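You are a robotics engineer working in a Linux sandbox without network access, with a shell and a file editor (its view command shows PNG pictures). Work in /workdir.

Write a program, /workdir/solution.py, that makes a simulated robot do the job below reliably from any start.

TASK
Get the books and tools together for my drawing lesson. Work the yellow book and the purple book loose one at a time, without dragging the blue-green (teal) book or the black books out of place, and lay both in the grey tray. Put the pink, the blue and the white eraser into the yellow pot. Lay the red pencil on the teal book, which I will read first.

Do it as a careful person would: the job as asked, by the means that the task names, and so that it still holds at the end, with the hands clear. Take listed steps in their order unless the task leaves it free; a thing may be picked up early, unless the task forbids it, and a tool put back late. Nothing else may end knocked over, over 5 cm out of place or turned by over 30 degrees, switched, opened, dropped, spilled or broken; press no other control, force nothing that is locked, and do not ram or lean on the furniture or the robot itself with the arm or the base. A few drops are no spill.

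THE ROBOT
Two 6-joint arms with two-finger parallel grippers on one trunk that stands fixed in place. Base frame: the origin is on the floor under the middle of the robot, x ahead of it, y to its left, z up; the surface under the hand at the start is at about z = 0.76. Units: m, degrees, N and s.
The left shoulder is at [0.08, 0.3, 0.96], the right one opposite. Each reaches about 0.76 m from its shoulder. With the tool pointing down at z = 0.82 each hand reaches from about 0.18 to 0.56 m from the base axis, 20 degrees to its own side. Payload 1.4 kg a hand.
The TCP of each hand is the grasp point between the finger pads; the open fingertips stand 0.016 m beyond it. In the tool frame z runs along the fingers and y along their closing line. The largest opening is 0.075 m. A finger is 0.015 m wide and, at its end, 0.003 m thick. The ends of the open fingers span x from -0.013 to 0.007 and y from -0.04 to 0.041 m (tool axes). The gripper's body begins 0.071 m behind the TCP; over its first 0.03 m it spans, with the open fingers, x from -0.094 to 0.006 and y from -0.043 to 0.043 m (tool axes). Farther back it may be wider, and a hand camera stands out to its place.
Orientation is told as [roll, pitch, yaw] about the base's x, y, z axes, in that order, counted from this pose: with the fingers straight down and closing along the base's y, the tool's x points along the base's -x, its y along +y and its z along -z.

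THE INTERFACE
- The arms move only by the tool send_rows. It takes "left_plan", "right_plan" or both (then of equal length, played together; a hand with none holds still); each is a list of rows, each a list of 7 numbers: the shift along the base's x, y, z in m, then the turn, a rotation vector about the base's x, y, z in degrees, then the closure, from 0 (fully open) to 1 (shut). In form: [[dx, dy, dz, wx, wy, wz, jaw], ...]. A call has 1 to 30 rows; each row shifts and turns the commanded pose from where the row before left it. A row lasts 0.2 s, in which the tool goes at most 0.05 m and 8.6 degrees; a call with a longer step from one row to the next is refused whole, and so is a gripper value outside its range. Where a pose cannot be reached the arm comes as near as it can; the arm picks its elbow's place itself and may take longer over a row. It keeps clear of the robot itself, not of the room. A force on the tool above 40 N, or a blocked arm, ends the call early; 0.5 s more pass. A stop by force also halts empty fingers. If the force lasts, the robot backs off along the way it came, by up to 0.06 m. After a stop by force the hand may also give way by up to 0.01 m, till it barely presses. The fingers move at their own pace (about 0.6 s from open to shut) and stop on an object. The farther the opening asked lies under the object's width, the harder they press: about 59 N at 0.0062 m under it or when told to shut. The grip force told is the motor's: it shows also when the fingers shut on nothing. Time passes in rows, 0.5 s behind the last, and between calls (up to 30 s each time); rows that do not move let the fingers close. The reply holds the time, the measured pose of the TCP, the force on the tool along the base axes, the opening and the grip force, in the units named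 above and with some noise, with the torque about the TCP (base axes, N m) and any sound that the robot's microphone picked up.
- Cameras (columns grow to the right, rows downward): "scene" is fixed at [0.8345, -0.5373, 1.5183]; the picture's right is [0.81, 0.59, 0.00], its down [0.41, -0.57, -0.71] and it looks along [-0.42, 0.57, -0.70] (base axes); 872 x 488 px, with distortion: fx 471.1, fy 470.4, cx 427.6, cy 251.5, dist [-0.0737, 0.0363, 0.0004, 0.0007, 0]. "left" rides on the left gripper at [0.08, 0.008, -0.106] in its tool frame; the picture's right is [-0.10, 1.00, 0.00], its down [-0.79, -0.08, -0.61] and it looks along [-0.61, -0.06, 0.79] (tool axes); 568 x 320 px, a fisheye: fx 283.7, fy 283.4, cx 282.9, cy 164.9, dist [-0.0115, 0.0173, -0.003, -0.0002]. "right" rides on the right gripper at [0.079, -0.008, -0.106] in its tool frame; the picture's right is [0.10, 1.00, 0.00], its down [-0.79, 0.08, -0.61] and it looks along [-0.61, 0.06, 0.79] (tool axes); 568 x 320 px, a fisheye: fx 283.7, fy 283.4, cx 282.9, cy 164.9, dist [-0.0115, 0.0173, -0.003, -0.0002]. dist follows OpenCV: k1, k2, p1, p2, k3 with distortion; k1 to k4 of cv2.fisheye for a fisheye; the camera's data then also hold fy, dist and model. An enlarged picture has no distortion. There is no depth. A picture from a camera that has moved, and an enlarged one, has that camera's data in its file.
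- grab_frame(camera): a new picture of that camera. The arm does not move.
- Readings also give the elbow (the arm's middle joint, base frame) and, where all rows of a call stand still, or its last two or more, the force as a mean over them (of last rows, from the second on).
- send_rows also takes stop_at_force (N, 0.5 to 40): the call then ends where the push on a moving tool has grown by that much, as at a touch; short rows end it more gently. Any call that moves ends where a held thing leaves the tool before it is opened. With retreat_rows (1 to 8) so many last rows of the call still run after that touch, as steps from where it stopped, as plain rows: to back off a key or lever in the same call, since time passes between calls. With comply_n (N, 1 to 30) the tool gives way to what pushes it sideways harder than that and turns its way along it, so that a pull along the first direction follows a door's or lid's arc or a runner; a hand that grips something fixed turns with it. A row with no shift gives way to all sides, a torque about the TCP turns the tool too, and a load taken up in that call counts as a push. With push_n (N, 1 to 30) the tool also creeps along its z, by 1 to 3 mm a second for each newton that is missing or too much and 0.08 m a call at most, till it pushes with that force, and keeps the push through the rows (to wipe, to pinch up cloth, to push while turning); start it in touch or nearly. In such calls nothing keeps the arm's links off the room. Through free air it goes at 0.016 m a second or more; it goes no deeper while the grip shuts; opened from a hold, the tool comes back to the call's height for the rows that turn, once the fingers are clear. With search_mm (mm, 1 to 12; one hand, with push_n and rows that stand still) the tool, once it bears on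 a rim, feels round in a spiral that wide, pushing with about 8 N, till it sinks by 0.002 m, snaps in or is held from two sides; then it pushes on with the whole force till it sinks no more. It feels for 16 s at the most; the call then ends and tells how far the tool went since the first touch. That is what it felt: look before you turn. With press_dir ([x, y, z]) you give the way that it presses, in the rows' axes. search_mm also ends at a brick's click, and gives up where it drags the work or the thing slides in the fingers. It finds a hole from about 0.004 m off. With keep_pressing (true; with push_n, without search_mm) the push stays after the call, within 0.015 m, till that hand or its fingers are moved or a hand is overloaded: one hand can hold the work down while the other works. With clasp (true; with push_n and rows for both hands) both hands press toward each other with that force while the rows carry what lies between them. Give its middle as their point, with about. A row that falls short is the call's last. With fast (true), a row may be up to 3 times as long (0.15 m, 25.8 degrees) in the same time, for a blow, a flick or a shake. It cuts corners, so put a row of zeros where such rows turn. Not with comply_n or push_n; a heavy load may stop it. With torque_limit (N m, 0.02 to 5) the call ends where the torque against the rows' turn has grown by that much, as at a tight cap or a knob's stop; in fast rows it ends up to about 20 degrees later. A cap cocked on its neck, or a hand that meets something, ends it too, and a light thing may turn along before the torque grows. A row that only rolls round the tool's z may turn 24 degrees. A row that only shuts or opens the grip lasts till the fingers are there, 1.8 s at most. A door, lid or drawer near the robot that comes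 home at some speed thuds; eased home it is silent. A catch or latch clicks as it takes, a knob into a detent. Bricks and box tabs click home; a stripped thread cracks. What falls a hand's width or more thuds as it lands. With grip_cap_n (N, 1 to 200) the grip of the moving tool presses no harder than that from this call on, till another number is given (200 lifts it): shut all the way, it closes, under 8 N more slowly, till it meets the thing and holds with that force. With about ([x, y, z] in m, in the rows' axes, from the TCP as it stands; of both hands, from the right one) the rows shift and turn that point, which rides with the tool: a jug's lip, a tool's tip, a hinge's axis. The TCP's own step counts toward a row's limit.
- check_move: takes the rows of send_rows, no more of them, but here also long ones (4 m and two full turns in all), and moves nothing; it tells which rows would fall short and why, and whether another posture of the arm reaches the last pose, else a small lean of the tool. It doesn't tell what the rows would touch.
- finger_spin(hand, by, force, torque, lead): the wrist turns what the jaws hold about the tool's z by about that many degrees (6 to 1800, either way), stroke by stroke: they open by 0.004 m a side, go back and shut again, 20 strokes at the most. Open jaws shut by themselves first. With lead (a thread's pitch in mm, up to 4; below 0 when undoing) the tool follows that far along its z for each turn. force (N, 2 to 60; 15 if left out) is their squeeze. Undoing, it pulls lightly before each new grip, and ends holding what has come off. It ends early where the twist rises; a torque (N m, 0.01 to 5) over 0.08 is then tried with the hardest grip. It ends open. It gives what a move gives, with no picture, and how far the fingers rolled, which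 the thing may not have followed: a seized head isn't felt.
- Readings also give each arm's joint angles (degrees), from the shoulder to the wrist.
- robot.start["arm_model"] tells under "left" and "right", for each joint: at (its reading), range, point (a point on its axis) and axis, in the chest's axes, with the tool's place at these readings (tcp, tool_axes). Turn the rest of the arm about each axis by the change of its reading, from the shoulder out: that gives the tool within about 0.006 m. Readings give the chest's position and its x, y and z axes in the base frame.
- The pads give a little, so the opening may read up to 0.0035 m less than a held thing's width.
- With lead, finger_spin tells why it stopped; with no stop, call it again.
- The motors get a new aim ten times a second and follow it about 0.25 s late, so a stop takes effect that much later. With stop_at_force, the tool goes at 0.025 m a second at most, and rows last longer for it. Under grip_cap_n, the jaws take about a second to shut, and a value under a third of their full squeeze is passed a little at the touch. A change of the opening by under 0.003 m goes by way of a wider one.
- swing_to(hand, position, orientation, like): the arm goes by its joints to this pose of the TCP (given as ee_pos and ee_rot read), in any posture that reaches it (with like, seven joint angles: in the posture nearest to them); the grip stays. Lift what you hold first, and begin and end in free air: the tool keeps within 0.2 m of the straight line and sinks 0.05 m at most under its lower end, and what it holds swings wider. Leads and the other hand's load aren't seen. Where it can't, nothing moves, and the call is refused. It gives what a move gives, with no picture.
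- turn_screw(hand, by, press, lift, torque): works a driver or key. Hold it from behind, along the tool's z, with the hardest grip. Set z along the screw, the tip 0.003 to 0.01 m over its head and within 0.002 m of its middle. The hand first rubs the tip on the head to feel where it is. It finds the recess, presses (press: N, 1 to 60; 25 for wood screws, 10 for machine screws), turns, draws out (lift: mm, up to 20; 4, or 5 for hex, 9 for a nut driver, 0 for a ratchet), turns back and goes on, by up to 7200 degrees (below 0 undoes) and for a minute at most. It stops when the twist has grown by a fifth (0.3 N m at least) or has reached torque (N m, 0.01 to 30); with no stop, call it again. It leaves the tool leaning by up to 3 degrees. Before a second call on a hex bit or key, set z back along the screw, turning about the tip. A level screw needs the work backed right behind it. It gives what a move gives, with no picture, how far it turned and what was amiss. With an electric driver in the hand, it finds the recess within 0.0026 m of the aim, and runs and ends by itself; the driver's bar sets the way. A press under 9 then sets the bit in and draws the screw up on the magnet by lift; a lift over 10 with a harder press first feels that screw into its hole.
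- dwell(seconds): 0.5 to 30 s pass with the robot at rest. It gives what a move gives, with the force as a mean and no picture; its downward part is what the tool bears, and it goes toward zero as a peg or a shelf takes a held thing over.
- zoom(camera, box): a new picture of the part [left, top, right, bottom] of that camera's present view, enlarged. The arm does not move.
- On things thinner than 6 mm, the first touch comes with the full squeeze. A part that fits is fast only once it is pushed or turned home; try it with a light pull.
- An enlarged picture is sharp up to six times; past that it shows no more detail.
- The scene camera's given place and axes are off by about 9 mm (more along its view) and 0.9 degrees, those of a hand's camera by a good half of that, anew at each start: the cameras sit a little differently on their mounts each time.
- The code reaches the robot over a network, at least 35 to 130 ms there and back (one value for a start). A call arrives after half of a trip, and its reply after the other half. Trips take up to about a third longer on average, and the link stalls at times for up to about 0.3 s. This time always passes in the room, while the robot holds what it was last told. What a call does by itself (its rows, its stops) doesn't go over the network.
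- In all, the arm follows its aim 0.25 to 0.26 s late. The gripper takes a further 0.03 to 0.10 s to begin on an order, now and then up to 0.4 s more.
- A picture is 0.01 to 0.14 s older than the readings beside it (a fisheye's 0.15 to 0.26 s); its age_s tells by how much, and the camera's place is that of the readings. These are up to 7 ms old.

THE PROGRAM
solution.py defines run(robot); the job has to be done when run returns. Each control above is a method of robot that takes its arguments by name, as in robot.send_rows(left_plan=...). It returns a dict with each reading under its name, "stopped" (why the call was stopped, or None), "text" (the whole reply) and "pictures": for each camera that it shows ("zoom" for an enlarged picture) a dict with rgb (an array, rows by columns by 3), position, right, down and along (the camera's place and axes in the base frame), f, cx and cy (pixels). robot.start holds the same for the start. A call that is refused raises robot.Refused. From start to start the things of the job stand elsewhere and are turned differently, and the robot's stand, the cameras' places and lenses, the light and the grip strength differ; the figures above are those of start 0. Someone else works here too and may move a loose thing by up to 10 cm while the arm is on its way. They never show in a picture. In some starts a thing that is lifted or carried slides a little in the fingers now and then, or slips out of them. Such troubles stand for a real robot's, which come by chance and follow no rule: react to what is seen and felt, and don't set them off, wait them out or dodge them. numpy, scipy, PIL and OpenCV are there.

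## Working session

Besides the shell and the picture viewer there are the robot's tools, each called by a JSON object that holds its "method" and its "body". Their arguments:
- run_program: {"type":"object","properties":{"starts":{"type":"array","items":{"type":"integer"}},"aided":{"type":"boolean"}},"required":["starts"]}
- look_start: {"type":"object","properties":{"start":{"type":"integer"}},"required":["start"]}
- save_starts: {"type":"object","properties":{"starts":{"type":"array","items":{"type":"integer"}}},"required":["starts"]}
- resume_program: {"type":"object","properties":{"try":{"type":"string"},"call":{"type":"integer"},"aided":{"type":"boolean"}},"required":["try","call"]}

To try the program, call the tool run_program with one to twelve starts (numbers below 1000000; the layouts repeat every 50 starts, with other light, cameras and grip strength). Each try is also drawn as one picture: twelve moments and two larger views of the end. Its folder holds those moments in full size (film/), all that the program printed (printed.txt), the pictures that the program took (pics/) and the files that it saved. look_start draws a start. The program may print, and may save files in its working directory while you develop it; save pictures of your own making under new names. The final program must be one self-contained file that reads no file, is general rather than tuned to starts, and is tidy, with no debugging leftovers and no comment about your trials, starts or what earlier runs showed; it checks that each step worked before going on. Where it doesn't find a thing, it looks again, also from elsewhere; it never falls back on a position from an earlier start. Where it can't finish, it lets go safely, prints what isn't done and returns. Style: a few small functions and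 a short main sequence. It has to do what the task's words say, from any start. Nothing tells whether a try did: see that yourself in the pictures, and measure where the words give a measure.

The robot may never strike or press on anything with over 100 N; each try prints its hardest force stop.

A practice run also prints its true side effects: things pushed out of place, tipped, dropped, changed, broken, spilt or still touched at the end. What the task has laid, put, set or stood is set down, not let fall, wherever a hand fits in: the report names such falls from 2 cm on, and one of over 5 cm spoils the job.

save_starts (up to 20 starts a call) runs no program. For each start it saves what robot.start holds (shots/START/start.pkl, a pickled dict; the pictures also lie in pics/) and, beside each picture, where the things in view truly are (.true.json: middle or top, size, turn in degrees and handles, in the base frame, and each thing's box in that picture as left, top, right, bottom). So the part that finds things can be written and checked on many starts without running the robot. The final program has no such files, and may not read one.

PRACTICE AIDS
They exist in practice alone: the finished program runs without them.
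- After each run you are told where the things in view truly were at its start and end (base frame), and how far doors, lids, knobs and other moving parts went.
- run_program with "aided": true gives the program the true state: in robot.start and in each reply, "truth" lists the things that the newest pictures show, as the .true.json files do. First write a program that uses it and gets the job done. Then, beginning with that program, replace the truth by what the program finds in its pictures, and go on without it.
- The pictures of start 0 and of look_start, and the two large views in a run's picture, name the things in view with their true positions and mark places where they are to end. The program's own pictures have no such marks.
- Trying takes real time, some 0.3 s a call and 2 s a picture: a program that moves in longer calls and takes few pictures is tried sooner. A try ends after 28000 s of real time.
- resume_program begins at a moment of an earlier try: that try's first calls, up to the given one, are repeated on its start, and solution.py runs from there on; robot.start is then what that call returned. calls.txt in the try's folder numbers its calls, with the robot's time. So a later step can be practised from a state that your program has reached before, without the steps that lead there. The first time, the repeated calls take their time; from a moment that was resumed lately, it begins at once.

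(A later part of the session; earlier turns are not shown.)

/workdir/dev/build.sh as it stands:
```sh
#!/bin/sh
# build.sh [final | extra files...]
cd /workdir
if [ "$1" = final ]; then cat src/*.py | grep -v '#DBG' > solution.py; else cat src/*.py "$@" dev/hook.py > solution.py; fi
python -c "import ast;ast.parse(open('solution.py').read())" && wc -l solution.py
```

View /tmp/end.png

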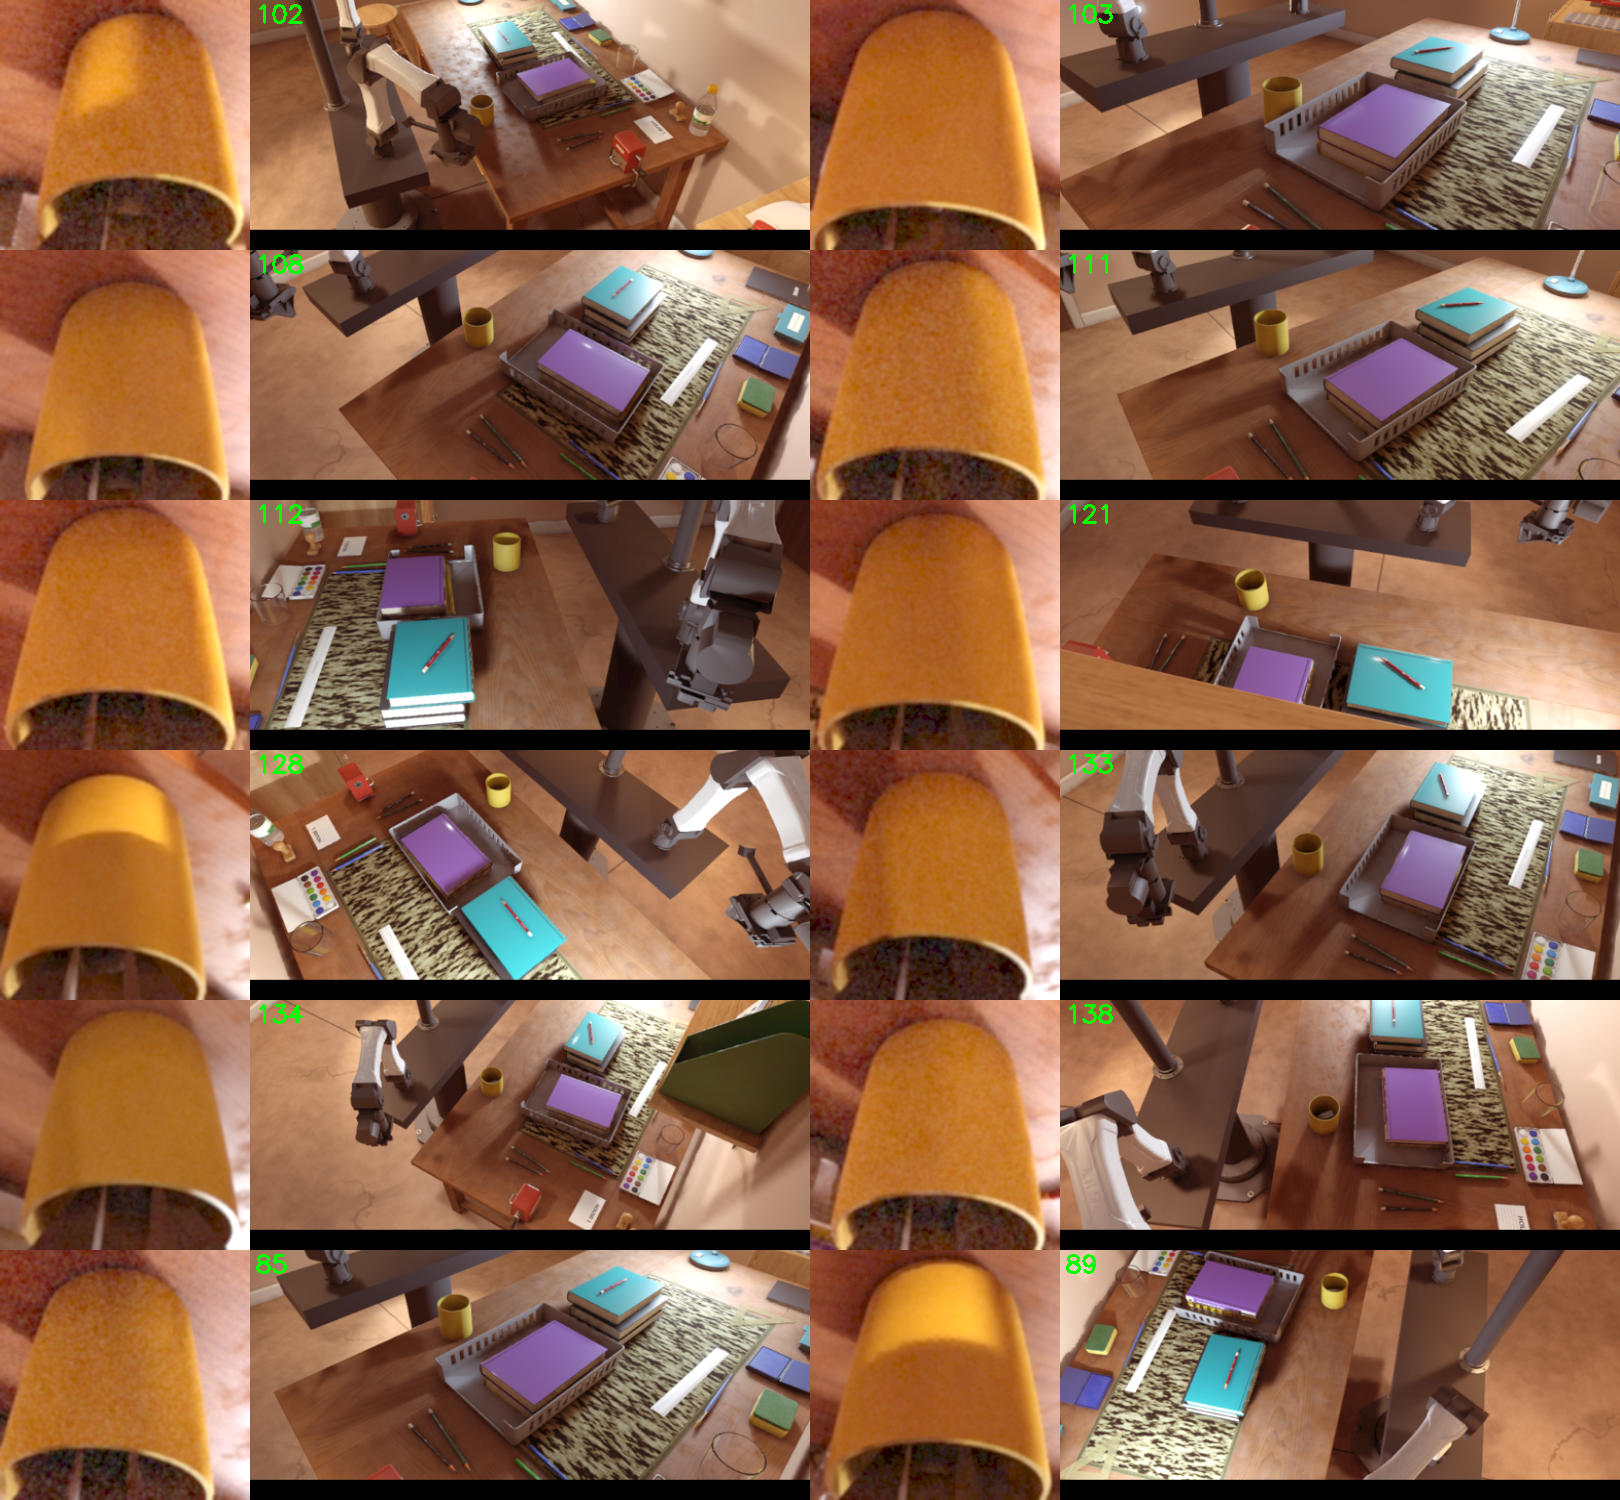

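{"method": "run_program", "body": {"starts": [150,151,157,164,171,172,178,180,182,186,187,189]}}

```text
start 150: the program ran to its end; ended at 653 s after 365 calls; force stops 0; side effects: none; picture: runs/027_start150/film.png
truly, at the start (base frame, m): book middle [0.57, 0.272, 0.913], turned 5.0 degrees; drawing tray middle [0.62, -0.05, 0.792], turned 0.0 degrees; book middle [0.59, 0.272, 0.879], turned 5.0 degrees; big eraser middle [0.33, 0.046, 0.766], turned -16.0 degrees; pencil pot middle [0.399, -0.067, 0.81], turned 50.0 degrees; eraser middle [0.392, -0.332, 0.766], turned 15.0 degrees; small eraser middle [0.373, -0.264, 0.765], turned 102.0 degrees; two B pencil middle [0.338, 0.145, 0.764], turned 162.0 degrees; book middle [0.61, 0.28, 0.845], turned 5.0 degrees; book middle [0.63, 0.276, 0.811], turned 5.0 degrees; book middle [0.63, 0.28, 0.777], turned 5.0 degrees; soft pencil middle [0.645, -0.335, 0.764], turned 3.0 degrees; hard pencil middle [0.65, -0.3, 0.764], turned -8.0 degrees; shavings drawer middle [0.716, -0.465, 0.781], slid to 0.0 (shut 0.0, open 0.05); sharpener crank middle [0.72, -0.534, 0.819], turned to 0.0 degrees (shut 0.0, open 360.0)
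truly, at the end (base frame, m): book middle [0.658, -0.049, 0.781], turned -168.0 degrees; drawing tray middle [0.62, -0.05, 0.792], turned 0.0 degrees; book middle [0.652, -0.045, 0.815], turned -165.0 degrees; pencil pot middle [0.399, -0.067, 0.81], turned 50.0 degrees; eraser middle [0.405, -0.065, 0.795], turned 36.0 degrees; two B pencil middle [0.593, 0.281, 0.866], turned 58.0 degrees; book middle [0.61, 0.28, 0.845], turned 4.0 degrees
truly, parts that move: shavings drawer slides from 0 (shut) to 50 (open) mm: 0 at the start, 0 to 0 on the way, 0 at the end; sharpener crank turns from 0 (shut) to 360 (open) degrees: 0 at the start, 0 to 0 on the way, 0 at the end; eraser drawer slides from 0 (shut) to 320 (open) mm: 0 at the start, 0 to 0 on the way, 0 at the end; instrument drawer slides from 0 (shut) to 320 (open) mm: 0 at the start, 0 to 0 on the way, 0 at the end
Trouble: the book slipped out of the fingers
Not in its place: nothing

start 151: the program ran to its end; ended at 528 s after 307 calls; force stops 0; side effects: none; picture: runs/027_start151/film.png
truly, at the start (base frame, m): book middle [0.62, 0.222, 0.913], turned 5.0 degrees; drawing tray middle [0.67, -0.1, 0.792], turned 0.0 degrees; book middle [0.64, 0.222, 0.879], turned 5.0 degrees; big eraser middle [0.46, -0.074, 0.766], turned 101.0 degrees; pencil pot middle [0.48, -0.255, 0.81], turned -3.0 degrees; eraser middle [0.369, -0.212, 0.766], turned 44.0 degrees; small eraser middle [0.405, -0.301, 0.765], turned 123.0 degrees; two B pencil middle [0.428, 0.105, 0.764], turned 142.0 degrees; book middle [0.66, 0.23, 0.845], turned 5.0 degrees; book middle [0.68, 0.226, 0.811], turned 5.0 degrees; book middle [0.68, 0.23, 0.777], turned 5.0 degrees; hard pencil middle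 [0.7, -0.35, 0.764], turned -8.0 degrees; soft pencil middle [0.695, -0.385, 0.764], turned 3.0 degrees; shavings drawer middle [0.766, -0.515, 0.781], slid to 0.0 (shut 0.0, open 0.05)
truly, at the end (base frame, m): book middle [0.711, -0.093, 0.781], turned -180.0 degrees; drawing tray middle [0.671, -0.1, 0.792], turned 0.0 degrees; book middle [0.711, -0.097, 0.815], turned 179.0 degrees; pencil pot middle [0.48, -0.255, 0.81], turned -3.0 degrees; two B pencil middle [0.656, 0.228, 0.866], turned -90.0 degrees; book middle [0.66, 0.23, 0.845], turned 4.0 degrees
truly, parts that move: shavings drawer slides from 0 (shut) to 50 (open) mm: 0 at the start, 0 to 0 on the way, 0 at the end; eraser drawer slides from 0 (shut) to 320 (open) mm: 0 at the start, 0 to 0 on the way, 0 at the end; instrument drawer slides from 0 (shut) to 320 (open) mm: 0 at the start, 0 to 0 on the way, 0 at the end; lamp switch turns from -10 (shut) to 10 (open) degrees: 10 at the start, 10 to 10 on the way, 10 at the end; sharpener crank turns from 0 (shut) to 360 (open) degrees: 0 at the start, 0 to 0 on the way, 0 at the end
Not in its place: nothing

start 157: the program ran to its end; ended at 610 s after 334 calls; force stops 0; side effects: none; picture: runs/027_start157/film.png
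truly, at the start (base frame, m): book middle [0.52, 0.172, 0.913], turned 5.0 degrees; drawing tray middle [0.613, -0.14, 0.792], turned -87.0 degrees; book middle [0.54, 0.172, 0.879], turned 5.0 degrees; big eraser middle [0.312, 0.049, 0.766], turned -171.0 degrees; pencil pot middle [0.352, -0.149, 0.81], turned 175.0 degrees; eraser middle [0.336, -0.431, 0.766], turned 85.0 degrees; small eraser middle [0.411, -0.328, 0.765], turned 19.0 degrees; two B pencil middle [0.252, -0.019, 0.764], turned -92.0 degrees; book middle [0.56, 0.18, 0.845], turned 5.0 degrees; hard pencil middle [0.6, -0.4, 0.764], turned -8.0 degrees; soft pencil middle [0.595, -0.435, 0.764], turned 3.0 degrees; book middle [0.58, 0.176, 0.811], turned 5.0 degrees; book middle [0.58, 0.18, 0.777], turned 5.0 degrees; shavings drawer middle [0.666, -0.565, 0.781], slid to 0.0 (shut 0.0, open 0.05); colour pencil middle [0.79, -0.335, 0.764], turned 1.0 degrees; colour pencil middle [0.8, -0.3, 0.764], turned -2.0 degrees
truly, at the end (base frame, m): book middle [0.662, -0.131, 0.781], turned -167.0 degrees; drawing tray middle [0.614, -0.14, 0.792], turned -87.0 degrees; book middle [0.653, -0.133, 0.815], turned -168.0 degrees; pencil pot middle [0.353, -0.149, 0.81], turned 175.0 degrees; two B pencil middle [0.545, 0.183, 0.866], turned 90.0 degrees; book middle [0.56, 0.18, 0.845], turned 4.0 degrees
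truly, parts that move: shavings drawer slides from 0 (shut) to 50 (open) mm: 0 at the start, 0 to 0 on the way, 0 at the end; lamp switch turns from -10 (shut) to 10 (open) degrees: 10 at the start, 10 to 10 on the way, 10 at the end; lamp head turns from -25 (shut) to 20 (open) degrees: 0 at the start, 0 to 0 on the way, 0 at the end; sharpener crank turns from 0 (shut) to 360 (open) degrees: 0 at the start, 0 to 0 on the way, 0 at the end; eraser drawer slides from 0 (shut) to 320 (open) mm: 0 at the start, 0 to 0 on the way, 0 at the end; pencil drawer slides from 0 (shut) to 320 (open) mm: 0 at the start, 0 to 0 on the way, 0 at the end
Not in its place: nothing

start 164: the program ran to its end; ended at 559 s after 317 calls; force stops 0; side effects: none; picture: runs/027_start164/film.png
truly, at the start (base frame, m): book middle [0.57, 0.222, 0.913], turned 5.0 degrees; drawing tray middle [0.615, -0.095, 0.792], turned 2.0 degrees; book middle [0.59, 0.222, 0.879], turned 5.0 degrees; big eraser middle [0.414, -0.082, 0.766], turned -79.0 degrees; pencil pot middle [0.366, -0.184, 0.81], turned -97.0 degrees; eraser middle [0.492, -0.343, 0.766], turned 82.0 degrees; small eraser middle [0.431, -0.343, 0.765], turned 59.0 degrees; two B pencil middle [0.348, 0.071, 0.764], turned 50.0 degrees; book middle [0.61, 0.23, 0.845], turned 5.0 degrees; book middle [0.63, 0.226, 0.811], turned 5.0 degrees; book middle [0.63, 0.23, 0.777], turned 5.0 degrees; hard pencil middle [0.65, -0.35, 0.764], turned -8.0 degrees; soft pencil middle [0.645, -0.385, 0.764], turned 3.0 degrees; shavings drawer middle [0.716, -0.515, 0.781], slid to 0.0 (shut 0.0, open 0.05); sharpener crank middle [0.72, -0.584, 0.819], turned to 0.0 degrees (shut 0.0, open 360.0)
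truly, at the end (base frame, m): book middle [0.648, -0.086, 0.781], turned -162.0 degrees; drawing tray middle [0.615, -0.095, 0.792], turned 2.0 degrees; book middle [0.644, -0.085, 0.815], turned -160.0 degrees; pencil pot middle [0.367, -0.183, 0.81], turned -97.0 degrees; two B pencil middle [0.602, 0.236, 0.866], turned 59.0 degrees; book middle [0.61, 0.23, 0.845], turned 4.0 degrees
truly, parts that move: shavings drawer slides from 0 (shut) to 50 (open) mm: 0 at the start, 0 to 0 on the way, 0 at the end; sharpener crank turns from 0 (shut) to 360 (open) degrees: 0 at the start, 0 to 0 on the way, 0 at the end; eraser drawer slides from 0 (shut) to 320 (open) mm: 0 at the start, 0 to 0 on the way, 0 at the end; instrument drawer slides from 0 (shut) to 320 (open) mm: 0 at the start, 0 to 0 on the way, 0 at the end; lamp head turns from -25 (shut) to 20 (open) degrees: 0 at the start, 0 to 0 on the way, 0 at the end; lamp switch turns from -10 (shut) to 10 (open) degrees: 10 at the start, 10 to 10 on the way, 10 at the end; pencil drawer slides from 0 (shut) to 320 (open) mm: 0 at the start, 0 to 0 on the way, 0 at the end
Trouble: the pink eraser has moved
Not in its place: nothing

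start 171: the program ran to its end; ended at 634 s after 357 calls; force stops 0; side effects: none; picture: runs/027_start171/film.png
truly, at the start (base frame, m): book middle [0.57, 0.272, 0.913], turned 5.0 degrees; drawing tray middle [0.67, -0.009, 0.792], turned -92.0 degrees; book middle [0.59, 0.272, 0.879], turned 5.0 degrees; big eraser middle [0.394, 0.105, 0.766], turned -47.0 degrees; pencil pot middle [0.399, -0.146, 0.81], turned -148.0 degrees; eraser middle [0.469, -0.316, 0.766], turned 141.0 degrees; small eraser middle [0.362, -0.319, 0.765], turned -167.0 degrees; two B pencil middle [0.326, -0.008, 0.764], turned -54.0 degrees; book middle [0.61, 0.28, 0.845], turned 5.0 degrees; book middle [0.63, 0.276, 0.811], turned 5.0 degrees; book middle [0.63, 0.28, 0.777], turned 5.0 degrees; eraser drawer middle [0.497, -0.207, 0.659], slid to 0.0 (shut 0.0, open 0.32); instrument drawer middle [0.497, 0.2, 0.659], slid to 0.0 (shut 0.0, open 0.32); soft pencil middle [0.645, -0.335, 0.764], turned 3.0 degrees; hard pencil middle [0.65, -0.3, 0.764], turned -8.0 degrees; shavings drawer middle [0.716, -0.465, 0.781], slid to 0.0 (shut 0.0, open 0.05)
truly, at the end (base frame, m): book middle [0.708, 0.001, 0.781], turned -167.0 degrees; drawing tray middle [0.67, -0.009, 0.792], turned -92.0 degrees; book middle [0.705, -0.002, 0.815], turned -170.0 degrees; pencil pot middle [0.399, -0.146, 0.81], turned -148.0 degrees; two B pencil middle [0.592, 0.28, 0.866], turned -120.0 degrees; book middle [0.611, 0.28, 0.845], turned 4.0 degrees
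truly, parts that move: eraser drawer slides from 0 (shut) to 320 (open) mm: 0 at the start, 0 to 0 on the way, 0 at the end; instrument drawer slides from 0 (shut) to 320 (open) mm: 0 at the start, 0 to 0 on the way, 0 at the end; shavings drawer slides from 0 (shut) to 50 (open) mm: 0 at the start, 0 to 0 on the way, 0 at the end; sharpener crank turns from 0 (shut) to 360 (open) degrees: 0 at the start, 0 to 0 on the way, 0 at the end
Not in its place: nothing

start 172: the program ran to its end; ended at 610 s after 333 calls; force stops 0; side effects: none; picture: runs/027_start172/film.png
truly, at the start (base frame, m): book middle [0.57, 0.222, 0.913], turned 5.0 degrees; drawing tray middle [0.677, -0.044, 0.792], turned 92.0 degrees; book middle [0.59, 0.222, 0.879], turned 5.0 degrees; big eraser middle [0.421, 0.084, 0.766], turned 167.0 degrees; pencil pot middle [0.357, -0.173, 0.81], turned -139.0 degrees; eraser middle [0.428, -0.356, 0.766], turned -160.0 degrees; small eraser middle [0.372, -0.354, 0.765], turned -130.0 degrees; two B pencil middle [0.419, 0.014, 0.764], turned -6.0 degrees; book middle [0.61, 0.23, 0.845], turned 5.0 degrees; book middle [0.63, 0.226, 0.811], turned 5.0 degrees; book middle [0.63, 0.23, 0.777], turned 5.0 degrees; hard pencil middle [0.65, -0.35, 0.764], turned -8.0 degrees; soft pencil middle [0.645, -0.385, 0.764], turned 3.0 degrees; shavings drawer middle [0.716, -0.515, 0.781], slid to 0.0 (shut 0.0, open 0.05); sharpener crank middle [0.72, -0.584, 0.819], turned to 0.0 degrees (shut 0.0, open 360.0)
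truly, at the end (base frame, m): book middle [0.714, -0.043, 0.781], turned -172.0 degrees; drawing tray middle [0.677, -0.044, 0.792], turned 92.0 degrees; book middle [0.708, -0.042, 0.815], turned -169.0 degrees; pencil pot middle [0.357, -0.174, 0.81], turned -138.0 degrees; two B pencil middle [0.599, 0.229, 0.866], turned 90.0 degrees; book middle [0.61, 0.23, 0.845], turned 4.0 degrees
truly, parts that move: shavings drawer slides from 0 (shut) to 50 (open) mm: 0 at the start, 0 to 0 on the way, 0 at the end; sharpener crank turns from 0 (shut) to 360 (open) degrees: 0 at the start, 0 to 0 on the way, 0 at the end; eraser drawer slides from 0 (shut) to 320 (open) mm: 0 at the start, 0 to 0 on the way, 0 at the end; instrument drawer slides from 0 (shut) to 320 (open) mm: 0 at the start, 0 to 0 on the way, 0 at the end; lamp head turns from -25 (shut) to 20 (open) degrees: 0 at the start, 0 to 0 on the way, 0 at the end; lamp switch turns from -10 (shut) to 10 (open) degrees: 10 at the start, 10 to 10 on the way, 10 at the end; pencil drawer slides from 0 (shut) to 320 (open) mm: 0 at the start, 0 to 0 on the way, 0 at the end
Not in its place: nothing

start 178: the program ran to its end; ended at 621 s after 348 calls; force stops 0; side effects: none; picture: runs/027_start178/film.png
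truly, at the start (base frame, m): book middle [0.52, 0.222, 0.913], turned 5.0 degrees; drawing tray middle [0.545, -0.076, 0.792], turned -179.0 degrees; book middle [0.54, 0.222, 0.879], turned 5.0 degrees; big eraser middle [0.372, 0.062, 0.766], turned -90.0 degrees; pencil pot middle [0.299, -0.181, 0.81], turned 3.0 degrees; eraser middle [0.39, -0.213, 0.766], turned -86.0 degrees; small eraser middle [0.424, -0.321, 0.765], turned -155.0 degrees; two B pencil middle [0.285, -0.015, 0.764], turned 96.0 degrees; book middle [0.56, 0.23, 0.845], turned 5.0 degrees; hard pencil middle [0.6, -0.35, 0.764], turned -8.0 degrees; soft pencil middle [0.595, -0.385, 0.764], turned 3.0 degrees; book middle [0.58, 0.226, 0.811], turned 5.0 degrees; book middle [0.58, 0.23, 0.777], turned 5.0 degrees; shavings drawer middle [0.666, -0.515, 0.781], slid to 0.0 (shut 0.0, open 0.05); sharpener crank middle [0.67, -0.584, 0.819], turned to 0.0 degrees (shut 0.0, open 360.0); colour pencil middle [0.79, -0.285, 0.764], turned 1.0 degrees
truly, at the end (base frame, m): book middle [0.581, -0.073, 0.781], turned -177.0 degrees; drawing tray middle [0.545, -0.076, 0.792], turned -179.0 degrees; book middle [0.577, -0.073, 0.815], turned -151.0 degrees; pencil pot middle [0.3, -0.181, 0.81], turned 3.0 degrees; two B pencil middle [0.55, 0.226, 0.866], turned -90.0 degrees; book middle [0.56, 0.23, 0.845], turned 4.0 degrees
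truly, parts that move: shavings drawer slides from 0 (shut) to 50 (open) mm: 0 at the start, 0 to 0 on the way, 0 at the end; sharpener crank turns from 0 (shut) to 360 (open) degrees: 0 at the start, 0 to 0 on the way, 0 at the end; eraser drawer slides from 0 (shut) to 320 (open) mm: 0 at the start, 0 to 0 on the way, 0 at the end; instrument drawer slides from 0 (shut) to 320 (open) mm: 0 at the start, 0 to 0 on the way, 0 at the end; pencil drawer slides from 0 (shut) to 320 (open) mm: 0 at the start, 0 to 0 on the way, 0 at the end
Trouble: stopped in row 7 (right hand): the held thing left the tool; the commanded pose is now the measured one
Trouble: stopped in row 8 (right hand): the held thing left the tool; the commanded pose is now the measured one
Not in its place: nothing

start 180: the program ran to its end; ended at 568 s after 319 calls; force stops 0; side effects: none; picture: runs/027_start180/film.png
truly, at the start (base frame, m): book middle [0.57, 0.222, 0.913], turned 5.0 degrees; drawing tray middle [0.62, -0.1, 0.792], turned 0.0 degrees; book middle [0.59, 0.222, 0.879], turned 5.0 degrees; big eraser middle [0.453, -0.018, 0.766], turned 69.0 degrees; pencil pot middle [0.357, -0.156, 0.81], turned -134.0 degrees; eraser middle [0.313, -0.251, 0.766], turned 55.0 degrees; small eraser middle [0.386, -0.327, 0.765], turned 57.0 degrees; two B pencil middle [0.334, 0.074, 0.764], turned 149.0 degrees; book middle [0.61, 0.23, 0.845], turned 5.0 degrees; book middle [0.63, 0.226, 0.811], turned 5.0 degrees; book middle [0.63, 0.23, 0.777], turned 5.0 degrees; hard pencil middle [0.65, -0.35, 0.764], turned -8.0 degrees; soft pencil middle [0.645, -0.385, 0.764], turned 3.0 degrees; shavings drawer middle [0.716, -0.515, 0.781], slid to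 0.0 (shut 0.0, open 0.05); sharpener crank middle [0.72, -0.584, 0.819], turned to 0.0 degrees (shut 0.0, open 360.0)
truly, at the end (base frame, m): book middle [0.653, -0.094, 0.781], turned -176.0 degrees; drawing tray middle [0.62, -0.1, 0.792], turned 0.0 degrees; book middle [0.643, -0.098, 0.815], turned 179.0 degrees; pencil pot middle [0.357, -0.156, 0.81], turned -134.0 degrees; two B pencil middle [0.595, 0.231, 0.866], turned 60.0 degrees; book middle [0.61, 0.23, 0.845], turned 4.0 degrees
truly, parts that move: shavings drawer slides from 0 (shut) to 50 (open) mm: 0 at the start, 0 to 0 on the way, 0 at the end; sharpener crank turns from 0 (shut) to 360 (open) degrees: 0 at the start, 0 to 0 on the way, 0 at the end; eraser drawer slides from 0 (shut) to 320 (open) mm: 0 at the start, 0 to 0 on the way, 0 at the end; instrument drawer slides from 0 (shut) to 320 (open) mm: 0 at the start, 0 to 0 on the way, 0 at the end; lamp switch turns from -10 (shut) to 10 (open) degrees: 10 at the start, 10 to 10 on the way, 10 at the end; pencil drawer slides from 0 (shut) to 320 (open) mm: 0 at the start, 0 to 0 on the way, 0 at the end
Not in its place: nothing

start 182: the program ran to its end; ended at 534 s after 298 calls; force stops 0; side effects: none; picture: runs/027_start182/film.png
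truly, at the start (base frame, m): book middle [0.52, 0.172, 0.913], turned 5.0 degrees; drawing tray middle [0.57, -0.15, 0.792], turned 0.0 degrees; book middle [0.54, 0.172, 0.879], turned 5.0 degrees; big eraser middle [0.378, -0.03, 0.766], turned 179.0 degrees; pencil pot middle [0.306, -0.11, 0.81], turned 10.0 degrees; eraser middle [0.403, -0.226, 0.766], turned -48.0 degrees; small eraser middle [0.287, -0.24, 0.765], turned -23.0 degrees; two B pencil middle [0.313, 0.06, 0.764], turned 170.0 degrees; book middle [0.56, 0.18, 0.845], turned 5.0 degrees; hard pencil middle [0.6, -0.4, 0.764], turned -8.0 degrees; soft pencil middle [0.595, -0.435, 0.764], turned 3.0 degrees; book middle [0.58, 0.176, 0.811], turned 5.0 degrees; book middle [0.58, 0.18, 0.777], turned 5.0 degrees; shavings drawer middle [0.666, -0.565, 0.781], slid to 0.0 (shut 0.0, open 0.05); colour pencil middle [0.79, -0.335, 0.764], turned 1.0 degrees; colour pencil middle [0.8, -0.3, 0.764], turned -2.0 degrees
truly, at the end (base frame, m): book middle [0.602, -0.141, 0.781], turned -160.0 degrees; drawing tray middle [0.57, -0.15, 0.792], turned 0.0 degrees; book middle [0.596, -0.141, 0.815], turned -155.0 degrees; pencil pot middle [0.306, -0.11, 0.81], turned 10.0 degrees; two B pencil middle [0.545, 0.179, 0.866], turned 59.0 degrees; book middle [0.56, 0.18, 0.845], turned -40.0 degrees
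truly, parts that move: shavings drawer slides from 0 (shut) to 50 (open) mm: 0 at the start, 0 to 0 on the way, 0 at the end; lamp switch turns from -10 (shut) to 10 (open) degrees: 10 at the start, 10 to 10 on the way, 10 at the end; lamp head turns from -25 (shut) to 20 (open) degrees: 0 at the start, 0 to 0 on the way, 0 at the end; sharpener crank turns from 0 (shut) to 360 (open) degrees: 0 at the start, 0 to 0 on the way, 0 at the end; pencil drawer slides from 0 (shut) to 320 (open) mm: 0 at the start, 0 to 0 on the way, 0 at the end; instrument drawer slides from 0 (shut) to 320 (open) mm: 0 at the start, 0 to 0 on the way, 0 at the end; eraser drawer slides from 0 (shut) to 320 (open) mm: 0 at the start, 0 to 0 on the way, 0 at the end
Not in its place: nothing

start 186: the program ran to its end; ended at 598 s after 340 calls; force stops 0; side effects: none; picture: runs/027_start186/film.png
truly, at the start (base frame, m): book middle [0.57, 0.272, 0.913], turned 5.0 degrees; drawing tray middle [0.668, -0.035, 0.792], turned -85.0 degrees; book middle [0.59, 0.272, 0.879], turned 5.0 degrees; big eraser middle [0.42, 0.075, 0.766], turned -83.0 degrees; pencil pot middle [0.419, -0.151, 0.81], turned -81.0 degrees; eraser middle [0.429, -0.316, 0.766], turned -16.0 degrees; small eraser middle [0.341, -0.163, 0.765], turned -174.0 degrees; two B pencil middle [0.332, 0.037, 0.764], turned -117.0 degrees; book middle [0.61, 0.28, 0.845], turned 5.0 degrees; book middle [0.63, 0.276, 0.811], turned 5.0 degrees; book middle [0.63, 0.28, 0.777], turned 5.0 degrees; soft pencil middle [0.645, -0.335, 0.764], turned 3.0 degrees; hard pencil middle [0.65, -0.3, 0.764], turned -8.0 degrees; shavings drawer middle [0.716, -0.465, 0.781], slid to 0.0 (shut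 0.0, open 0.05); sharpener crank middle [0.72, -0.534, 0.819], turned to 0.0 degrees (shut 0.0, open 360.0)
truly, at the end (base frame, m): book middle [0.702, -0.029, 0.781], turned -157.0 degrees; drawing tray middle [0.668, -0.035, 0.792], turned -85.0 degrees; book middle [0.695, -0.029, 0.815], turned -153.0 degrees; pencil pot middle [0.419, -0.151, 0.81], turned -81.0 degrees; two B pencil middle [0.598, 0.277, 0.866], turned -120.0 degrees; book middle [0.61, 0.28, 0.845], turned 4.0 degrees
truly, parts that move: shavings drawer slides from 0 (shut) to 50 (open) mm: 0 at the start, 0 to 0 on the way, 0 at the end; sharpener crank turns from 0 (shut) to 360 (open) degrees: 0 at the start, 0 to 0 on the way, 0 at the end; eraser drawer slides from 0 (shut) to 320 (open) mm: 0 at the start, 0 to 0 on the way, 0 at the end; instrument drawer slides from 0 (shut) to 320 (open) mm: 0 at the start, 0 to 0 on the way, 0 at the end
Not in its place: nothing

start 187: the program ran to its end; ended at 528 s after 295 calls; force stops 0; side effects: none; picture: runs/027_start187/film.png
truly, at the start (base frame, m): book middle [0.57, 0.272, 0.913], turned 5.0 degrees; drawing tray middle [0.62, -0.05, 0.792], turned 0.0 degrees; book middle [0.59, 0.272, 0.879], turned 5.0 degrees; big eraser middle [0.456, 0.001, 0.766], turned 86.0 degrees; pencil pot middle [0.385, -0.105, 0.81], turned -57.0 degrees; eraser middle [0.465, -0.265, 0.766], turned -133.0 degrees; small eraser middle [0.348, -0.241, 0.765], turned -146.0 degrees; two B pencil middle [0.347, 0.18, 0.764], turned -130.0 degrees; book middle [0.61, 0.28, 0.845], turned 5.0 degrees; book middle [0.63, 0.276, 0.811], turned 5.0 degrees; book middle [0.63, 0.28, 0.777], turned 5.0 degrees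; eraser drawer middle [0.497, -0.207, 0.659], slid to 0.0 (shut 0.0, open 0.32); soft pencil middle [0.645, -0.335, 0.764], turned 3.0 degrees; hard pencil middle [0.65, -0.3, 0.764], turned -8.0 degrees; instrument drawer middle [0.497, 0.2, 0.659], slid to 0.0 (shut 0.0, open 0.32); shavings drawer middle [0.716, -0.465, 0.781], slid to 0.0 (shut 0.0, open 0.05)
truly, at the end (base frame, m): book middle [0.653, -0.04, 0.781], turned -167.0 degrees; drawing tray middle [0.62, -0.05, 0.792], turned 0.0 degrees; book middle [0.65, -0.041, 0.815], turned -167.0 degrees; pencil pot middle [0.385, -0.105, 0.81], turned -57.0 degrees; two B pencil middle [0.597, 0.276, 0.866], turned 120.0 degrees; book middle [0.61, 0.28, 0.845], turned 4.0 degrees
truly, parts that move: eraser drawer slides from 0 (shut) to 320 (open) mm: 0 at the start, 0 to 0 on the way, 0 at the end; instrument drawer slides from 0 (shut) to 320 (open) mm: 0 at the start, 0 to 0 on the way, 0 at the end; shavings drawer slides from 0 (shut) to 50 (open) mm: 0 at the start, 0 to 0 on the way, 0 at the end; sharpener crank turns from 0 (shut) to 360 (open) degrees: 0 at the start, 0 to 0 on the way, 0 at the end; lamp head turns from -25 (shut) to 20 (open) degrees: 0 at the start, 0 to 0 on the way, 0 at the end
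Not in its place: nothing

start 189: the program ran to its end; ended at 820 s after 466 calls; force stops 0; side effects: none; picture: runs/027_start189/film.png
truly, at the start (base frame, m): book middle [0.57, 0.172, 0.913], turned 5.0 degrees; drawing tray middle [0.674, -0.129, 0.792], turned 84.0 degrees; book middle [0.59, 0.172, 0.879], turned 5.0 degrees; big eraser middle [0.434, 0.007, 0.766], turned -109.0 degrees; pencil pot middle [0.385, -0.199, 0.81], turned 52.0 degrees; eraser middle [0.378, -0.305, 0.766], turned -16.0 degrees; small eraser middle [0.354, -0.411, 0.765], turned -106.0 degrees; two B pencil middle [0.33, -0.032, 0.764], turned 66.0 degrees; book middle [0.61, 0.18, 0.845], turned 5.0 degrees; book middle [0.63, 0.176, 0.811], turned 5.0 degrees; book middle [0.63, 0.18, 0.777], turned 5.0 degrees; hard pencil middle [0.65, -0.4, 0.764], turned -8.0 degrees; soft pencil middle [0.645, -0.435, 0.764], turned 3.0 degrees; shavings drawer middle [0.716, -0.565, 0.781], slid to 0.0 (shut 0.0, open 0.05)
truly, at the end (base frame, m): book middle [0.723, -0.137, 0.781], turned 157.0 degrees; drawing tray middle [0.675, -0.129, 0.792], turned 84.0 degrees; book middle [0.703, -0.134, 0.815], turned 121.0 degrees; big eraser middle [0.512, 0.096, 0.766], turned -110.0 degrees; pencil pot middle [0.385, -0.199, 0.81], turned 52.0 degrees; two B pencil middle [0.594, 0.182, 0.866], turned 91.0 degrees; book middle [0.61, 0.18, 0.845], turned 4.0 degrees
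truly, parts that move: shavings drawer slides from 0 (shut) to 50 (open) mm: 0 at the start, 0 to 0 on the way, 0 at the end; eraser drawer slides from 0 (shut) to 320 (open) mm: 0 at the start, 0 to 0 on the way, 0 at the end; instrument drawer slides from 0 (shut) to 320 (open) mm: 0 at the start, 0 to 0 on the way, 0 at the end; lamp head turns from -25 (shut) to 20 (open) degrees: 0 at the start, 0 to 0 on the way, 0 at the end; lamp switch turns from -10 (shut) to 10 (open) degrees: 10 at the start, 10 to 10 on the way, 10 at the end; pencil drawer slides from 0 (shut) to 320 (open) mm: 0 at the start, 0 to 0 on the way, 0 at the end; sharpener crank turns from 0 (shut) to 360 (open) degrees: 0 at the start, 0 to 0 on the way, 0 at the end
Trouble: the pink eraser has moved
Trouble: the pink eraser has moved
Trouble: the pink eraser is not in the fingers
Trouble: the pink eraser is not to be seen
Trouble: the pink eraser is not to be seen
Not in its place: pink eraser
```

```bash
cd /workdir; dev/build.sh
```

```text
1025 solution.py
```

{"method": "run_program", "body": {"starts": [189], "aided": true}}

```text
start 189: the program ran to its end; ended at 621 s after 349 calls; force stops 0; side effects: none; picture: runs/028_start189/film.png
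truly, at the start (base frame, m): book middle [0.57, 0.172, 0.913], turned 5.0 degrees; drawing tray middle [0.674, -0.129, 0.792], turned 84.0 degrees; book middle [0.59, 0.172, 0.879], turned 5.0 degrees; big eraser middle [0.434, 0.007, 0.766], turned -109.0 degrees; pencil pot middle [0.385, -0.199, 0.81], turned 52.0 degrees; eraser middle [0.378, -0.305, 0.766], turned -16.0 degrees; small eraser middle [0.354, -0.411, 0.765], turned -106.0 degrees; two B pencil middle [0.33, -0.032, 0.764], turned 66.0 degrees; book middle [0.61, 0.18, 0.845], turned 5.0 degrees; book middle [0.63, 0.176, 0.811], turned 5.0 degrees; book middle [0.63, 0.18, 0.777], turned 5.0 degrees; hard pencil middle [0.65, -0.4, 0.764], turned -8.0 degrees; soft pencil middle [0.645, -0.435, 0.764], turned 3.0 degrees; shavings drawer middle [0.716, -0.565, 0.781], slid to 0.0 (shut 0.0, open 0.05)
truly, at the end (base frame, m): book middle [0.712, -0.134, 0.781], turned -142.0 degrees; drawing tray middle [0.674, -0.129, 0.792], turned 84.0 degrees; book middle [0.724, -0.12, 0.815], turned -157.0 degrees; pencil pot middle [0.385, -0.199, 0.81], turned 52.0 degrees; two B pencil middle [0.594, 0.181, 0.866], turned 91.0 degrees; book middle [0.61, 0.18, 0.845], turned 4.0 degrees
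truly, parts that move: shavings drawer slides from 0 (shut) to 50 (open) mm: 0 at the start, 0 to 0 on the way, 0 at the end; eraser drawer slides from 0 (shut) to 320 (open) mm: 0 at the start, 0 to 0 on the way, 0 at the end; instrument drawer slides from 0 (shut) to 320 (open) mm: 0 at the start, 0 to 0 on the way, 0 at the end; lamp head turns from -25 (shut) to 20 (open) degrees: 0 at the start, 0 to 0 on the way, 0 at the end; lamp switch turns from -10 (shut) to 10 (open) degrees: 10 at the start, 10 to 10 on the way, 10 at the end; pencil drawer slides from 0 (shut) to 320 (open) mm: 0 at the start, 0 to 0 on the way, 0 at the end; sharpener crank turns from 0 (shut) to 360 (open) degrees: 0 at the start, 0 to 0 on the way, 0 at the end
[280] Trouble: the white eraser is not in the fingers
[349] Not in its place: nothing
```

```bash
cd /workdir; grep grab_frame runs/027_start189/calls.txt | awk '{print $1}' > /tmp/a; ls runs/027_start189/pics/*.png | grep -v '/000_' | xargs -n1 basename > /tmp/b; paste /tmp/a /tmp/b | awk '$1>195 && $1<380' | tr '\n' ' '; echo; sed -n '205,250p' runs/027_start189/calls.txt | awk '{printf "%s:%s:%s ", $1,$2,substr($4,1,4)}'; echo; cat dev/mont.py dev/mkresume.py; cat runs/027_start189/pics/$(sed -n 40p /tmp/b | sed s/png/json/)
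```

```text
197	233_right.png 200	236_right.png 203	239_right.png 207	243_right.png 212	249_right.png 215	252_right.png 218	255_right.png 221	259_right.png 224	262_right.png 228	266_right.png 235	274_right.png 238	277_right.png 241	280_right.png 245	284_right.png 258	298_right.png 261	302_right.png 264	305_right.png 267	308_right.png 270	311_right.png 273	314_right.png 276	317_right.png 279	321_right.png 282	324_right.png 285	327_right.png 288	330_right.png 291	333_right.png 294	336_right.png 297	339_right.png 300	343_right.png 303	346_right.png 306	349_right.png 311	354_right.png 314	357_right.png 317	361_right.png 320	364_right.png 323	367_right.png 326	370_right.png 329	373_right.png 332	376_right.png 335	379_right.png 338	383_right.png 341	386_right.png 344	389_right.png 347	392_right.png 350	395_right.png 353	398_right.png 356	401_right.png 359	404_right.png 364	410_right.png 367	413_right.png 370	416_right.png 374	420_right.png 
205:391.2:send 206:392.2:dwel 207:392.4:grab 208:394.3:send 209:401.0:send 210:405.2:send 211:406.2:dwel 212:406.3:grab 213:409.1:send 214:410.1:dwel 215:410.2:grab 216:413.6:send 217:414.7:dwel 218:414.7:grab 219:417.8:send 220:418.9:dwel 221:418.9:grab 222:423.1:send 223:424.1:dwel 224:424.2:grab 225:425.3:chec 226:430.3:send 227:431.4:dwel 228:431.4:grab 229:433.4:send 230:435.6:send 231:442.3:send 232:443.4:send 233:447.6:send 234:448.6:dwel 235:448.7:grab 236:451.5:send 237:452.6:dwel 238:452.6:grab 239:456.1:send 240:457.1:dwel 241:457.2:grab 242:458.3:chec 243:461.1:send 244:462.1:dwel 245:462.2:grab 246:464.2:send 247:465.3:send 248:467.1:send 249:468.3:send 250:471.4:send 
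import sys,cv2,numpy as np
out=sys.argv[1]; cols=int(sys.argv[2]); sc=float(sys.argv[3])
ims=[cv2.imread(p) for p in sys.argv[4:]]
h,w=ims[0].shape[:2]
ims=[cv2.resize(i,(int(w*sc),int(h*sc)),interpolation=cv2.INTER_AREA if sc<1 else cv2.INTER_CUBIC) for i in ims]
for i,p in zip(ims,sys.argv[4:]): cv2.putText(i,p[-32:],(3,12),0,0.4,(0,255,255),1)
while len(ims)%cols: ims.append(ims[0]*0)
cv2.imwrite(out,np.vstack([np.hstack(ims[i:i+cols]) for i in range(0,len(ims),cols)]))
# mkresume.py run call  -> /tmp/resume.py : defines resume(robot) -> arms with the state of that moment
import sys,pickle,numpy as np
d,n=sys.argv[1],int(sys.argv[2]);L=pickle.load(open(d+'/log.pkl','rb'));i=-1;cal={};th={};last=None;op={'left':0,'right':0};cmd={};first={}
for k,a,r in L:
    if k=='note':
        if 'cal' in a: cal[a['cal'][0]]=[x.tolist() for x in a['cal'][1:]]
        if 'seen' in a and a['seen'][1]>.36: th[a['seen'][0]]=(a['seen'][2].tolist(),float(a['seen'][3]));first.setdefault(a['seen'][0],th[a['seen'][0]])
        if 'command' in a: cmd[a['command'][0]]=a['command'][1].tolist()
        continue
    i+=1
    if i>n:break
    if 'left_ee_pos' in r:last={x:y for x,y in r.items() if x.startswith(('left_','right_'))}
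    for h in op:
        if k=='send_rows' and h+'_plan' in a: op[h]=(1-a[h+'_plan'][-1][6])*.075
S={k:L[0][2][k] for k in('arm_model','chest position')};S.update(last)
sc={k:v for k,v in L[0][2]['pictures']['scene'].items() if k!='rgb'}
open('/tmp/resume.py','w').write(f'''

def resume(robot):
    from numpy import array
    robot.start = dict({S!r}, pictures=dict(scene=dict({sc!r}, rgb=np.zeros((488, 872, 3)))))
    arms = Arm(robot, "left"), Arm(robot, "right"); robot.rows = 0; robot.last = robot.start
    for a in arms:
        a.zero, a.mount, a.shift = map(np.array, {cal!r}[a.name]); a.opening = {op!r}[a.name]; a.command = np.array({cmd!r}.get(a.name, a.command))
    for t in THINGS:
        for src in {first!r}, {th!r}:
            if t.name in src:
                t.top, t.yaw = np.array(src[t.name][0]), src[t.name][1]
                if t in (YELLOW, PURPLE) and t.origin is None:
                    t.origin = edge_of(t, 1, 20); b = THINGS[THINGS.index(t) + 1]; b.top, b.yaw = t.top + [.016, 0, -.034], t.yaw
    return arms
''')
{"position": [0.2148, -0.2567, 1.1445], "right": [-0.335, 0.9422, -0.0087], "down": [0.598, 0.2197, 0.7708], "along": [0.7282, 0.2531, -0.637], "f": 283.7, "cx": 282.9, "cy": 164.9, "fy": 283.4, "dist": [-0.0115, 0.0173, -0.003, -0.0002], "model": "fisheye", "age_s": 0.237}
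```

```bash
cd /workdir/runs/027_start189/pics; python /workdir/dev/mont.py /tmp/m.png 3 1 239_right.png 243_right.png 255_right.png 259_right.png 262_right.png 266_right.png 280_right.png 284_right.png 305_right.png 308_right.png 311_right.png; python -c "
import cv2;i=cv2.imread('/tmp/m.png');cv2.imwrite('/tmp/m.png',(255*(i/255.)**.65).astype('uint8'))"; sed -n '246,258p' ../calls.txt | tr '\n' ';'
```

```text
246 464.2 s send_rows;247 465.3 s send_rows;248 467.1 s send_rows;249 468.3 s send_rows;250 471.4 s send_rows;251 473.2 s send_rows;252 475.0 s send_rows;253 476.9 s send_rows;254 483.6 s send_rows;255 484.4 s send_rows;256 488.0 s send_rows;257 489.0 s dwell;258 489.1 s grab_frame;
```

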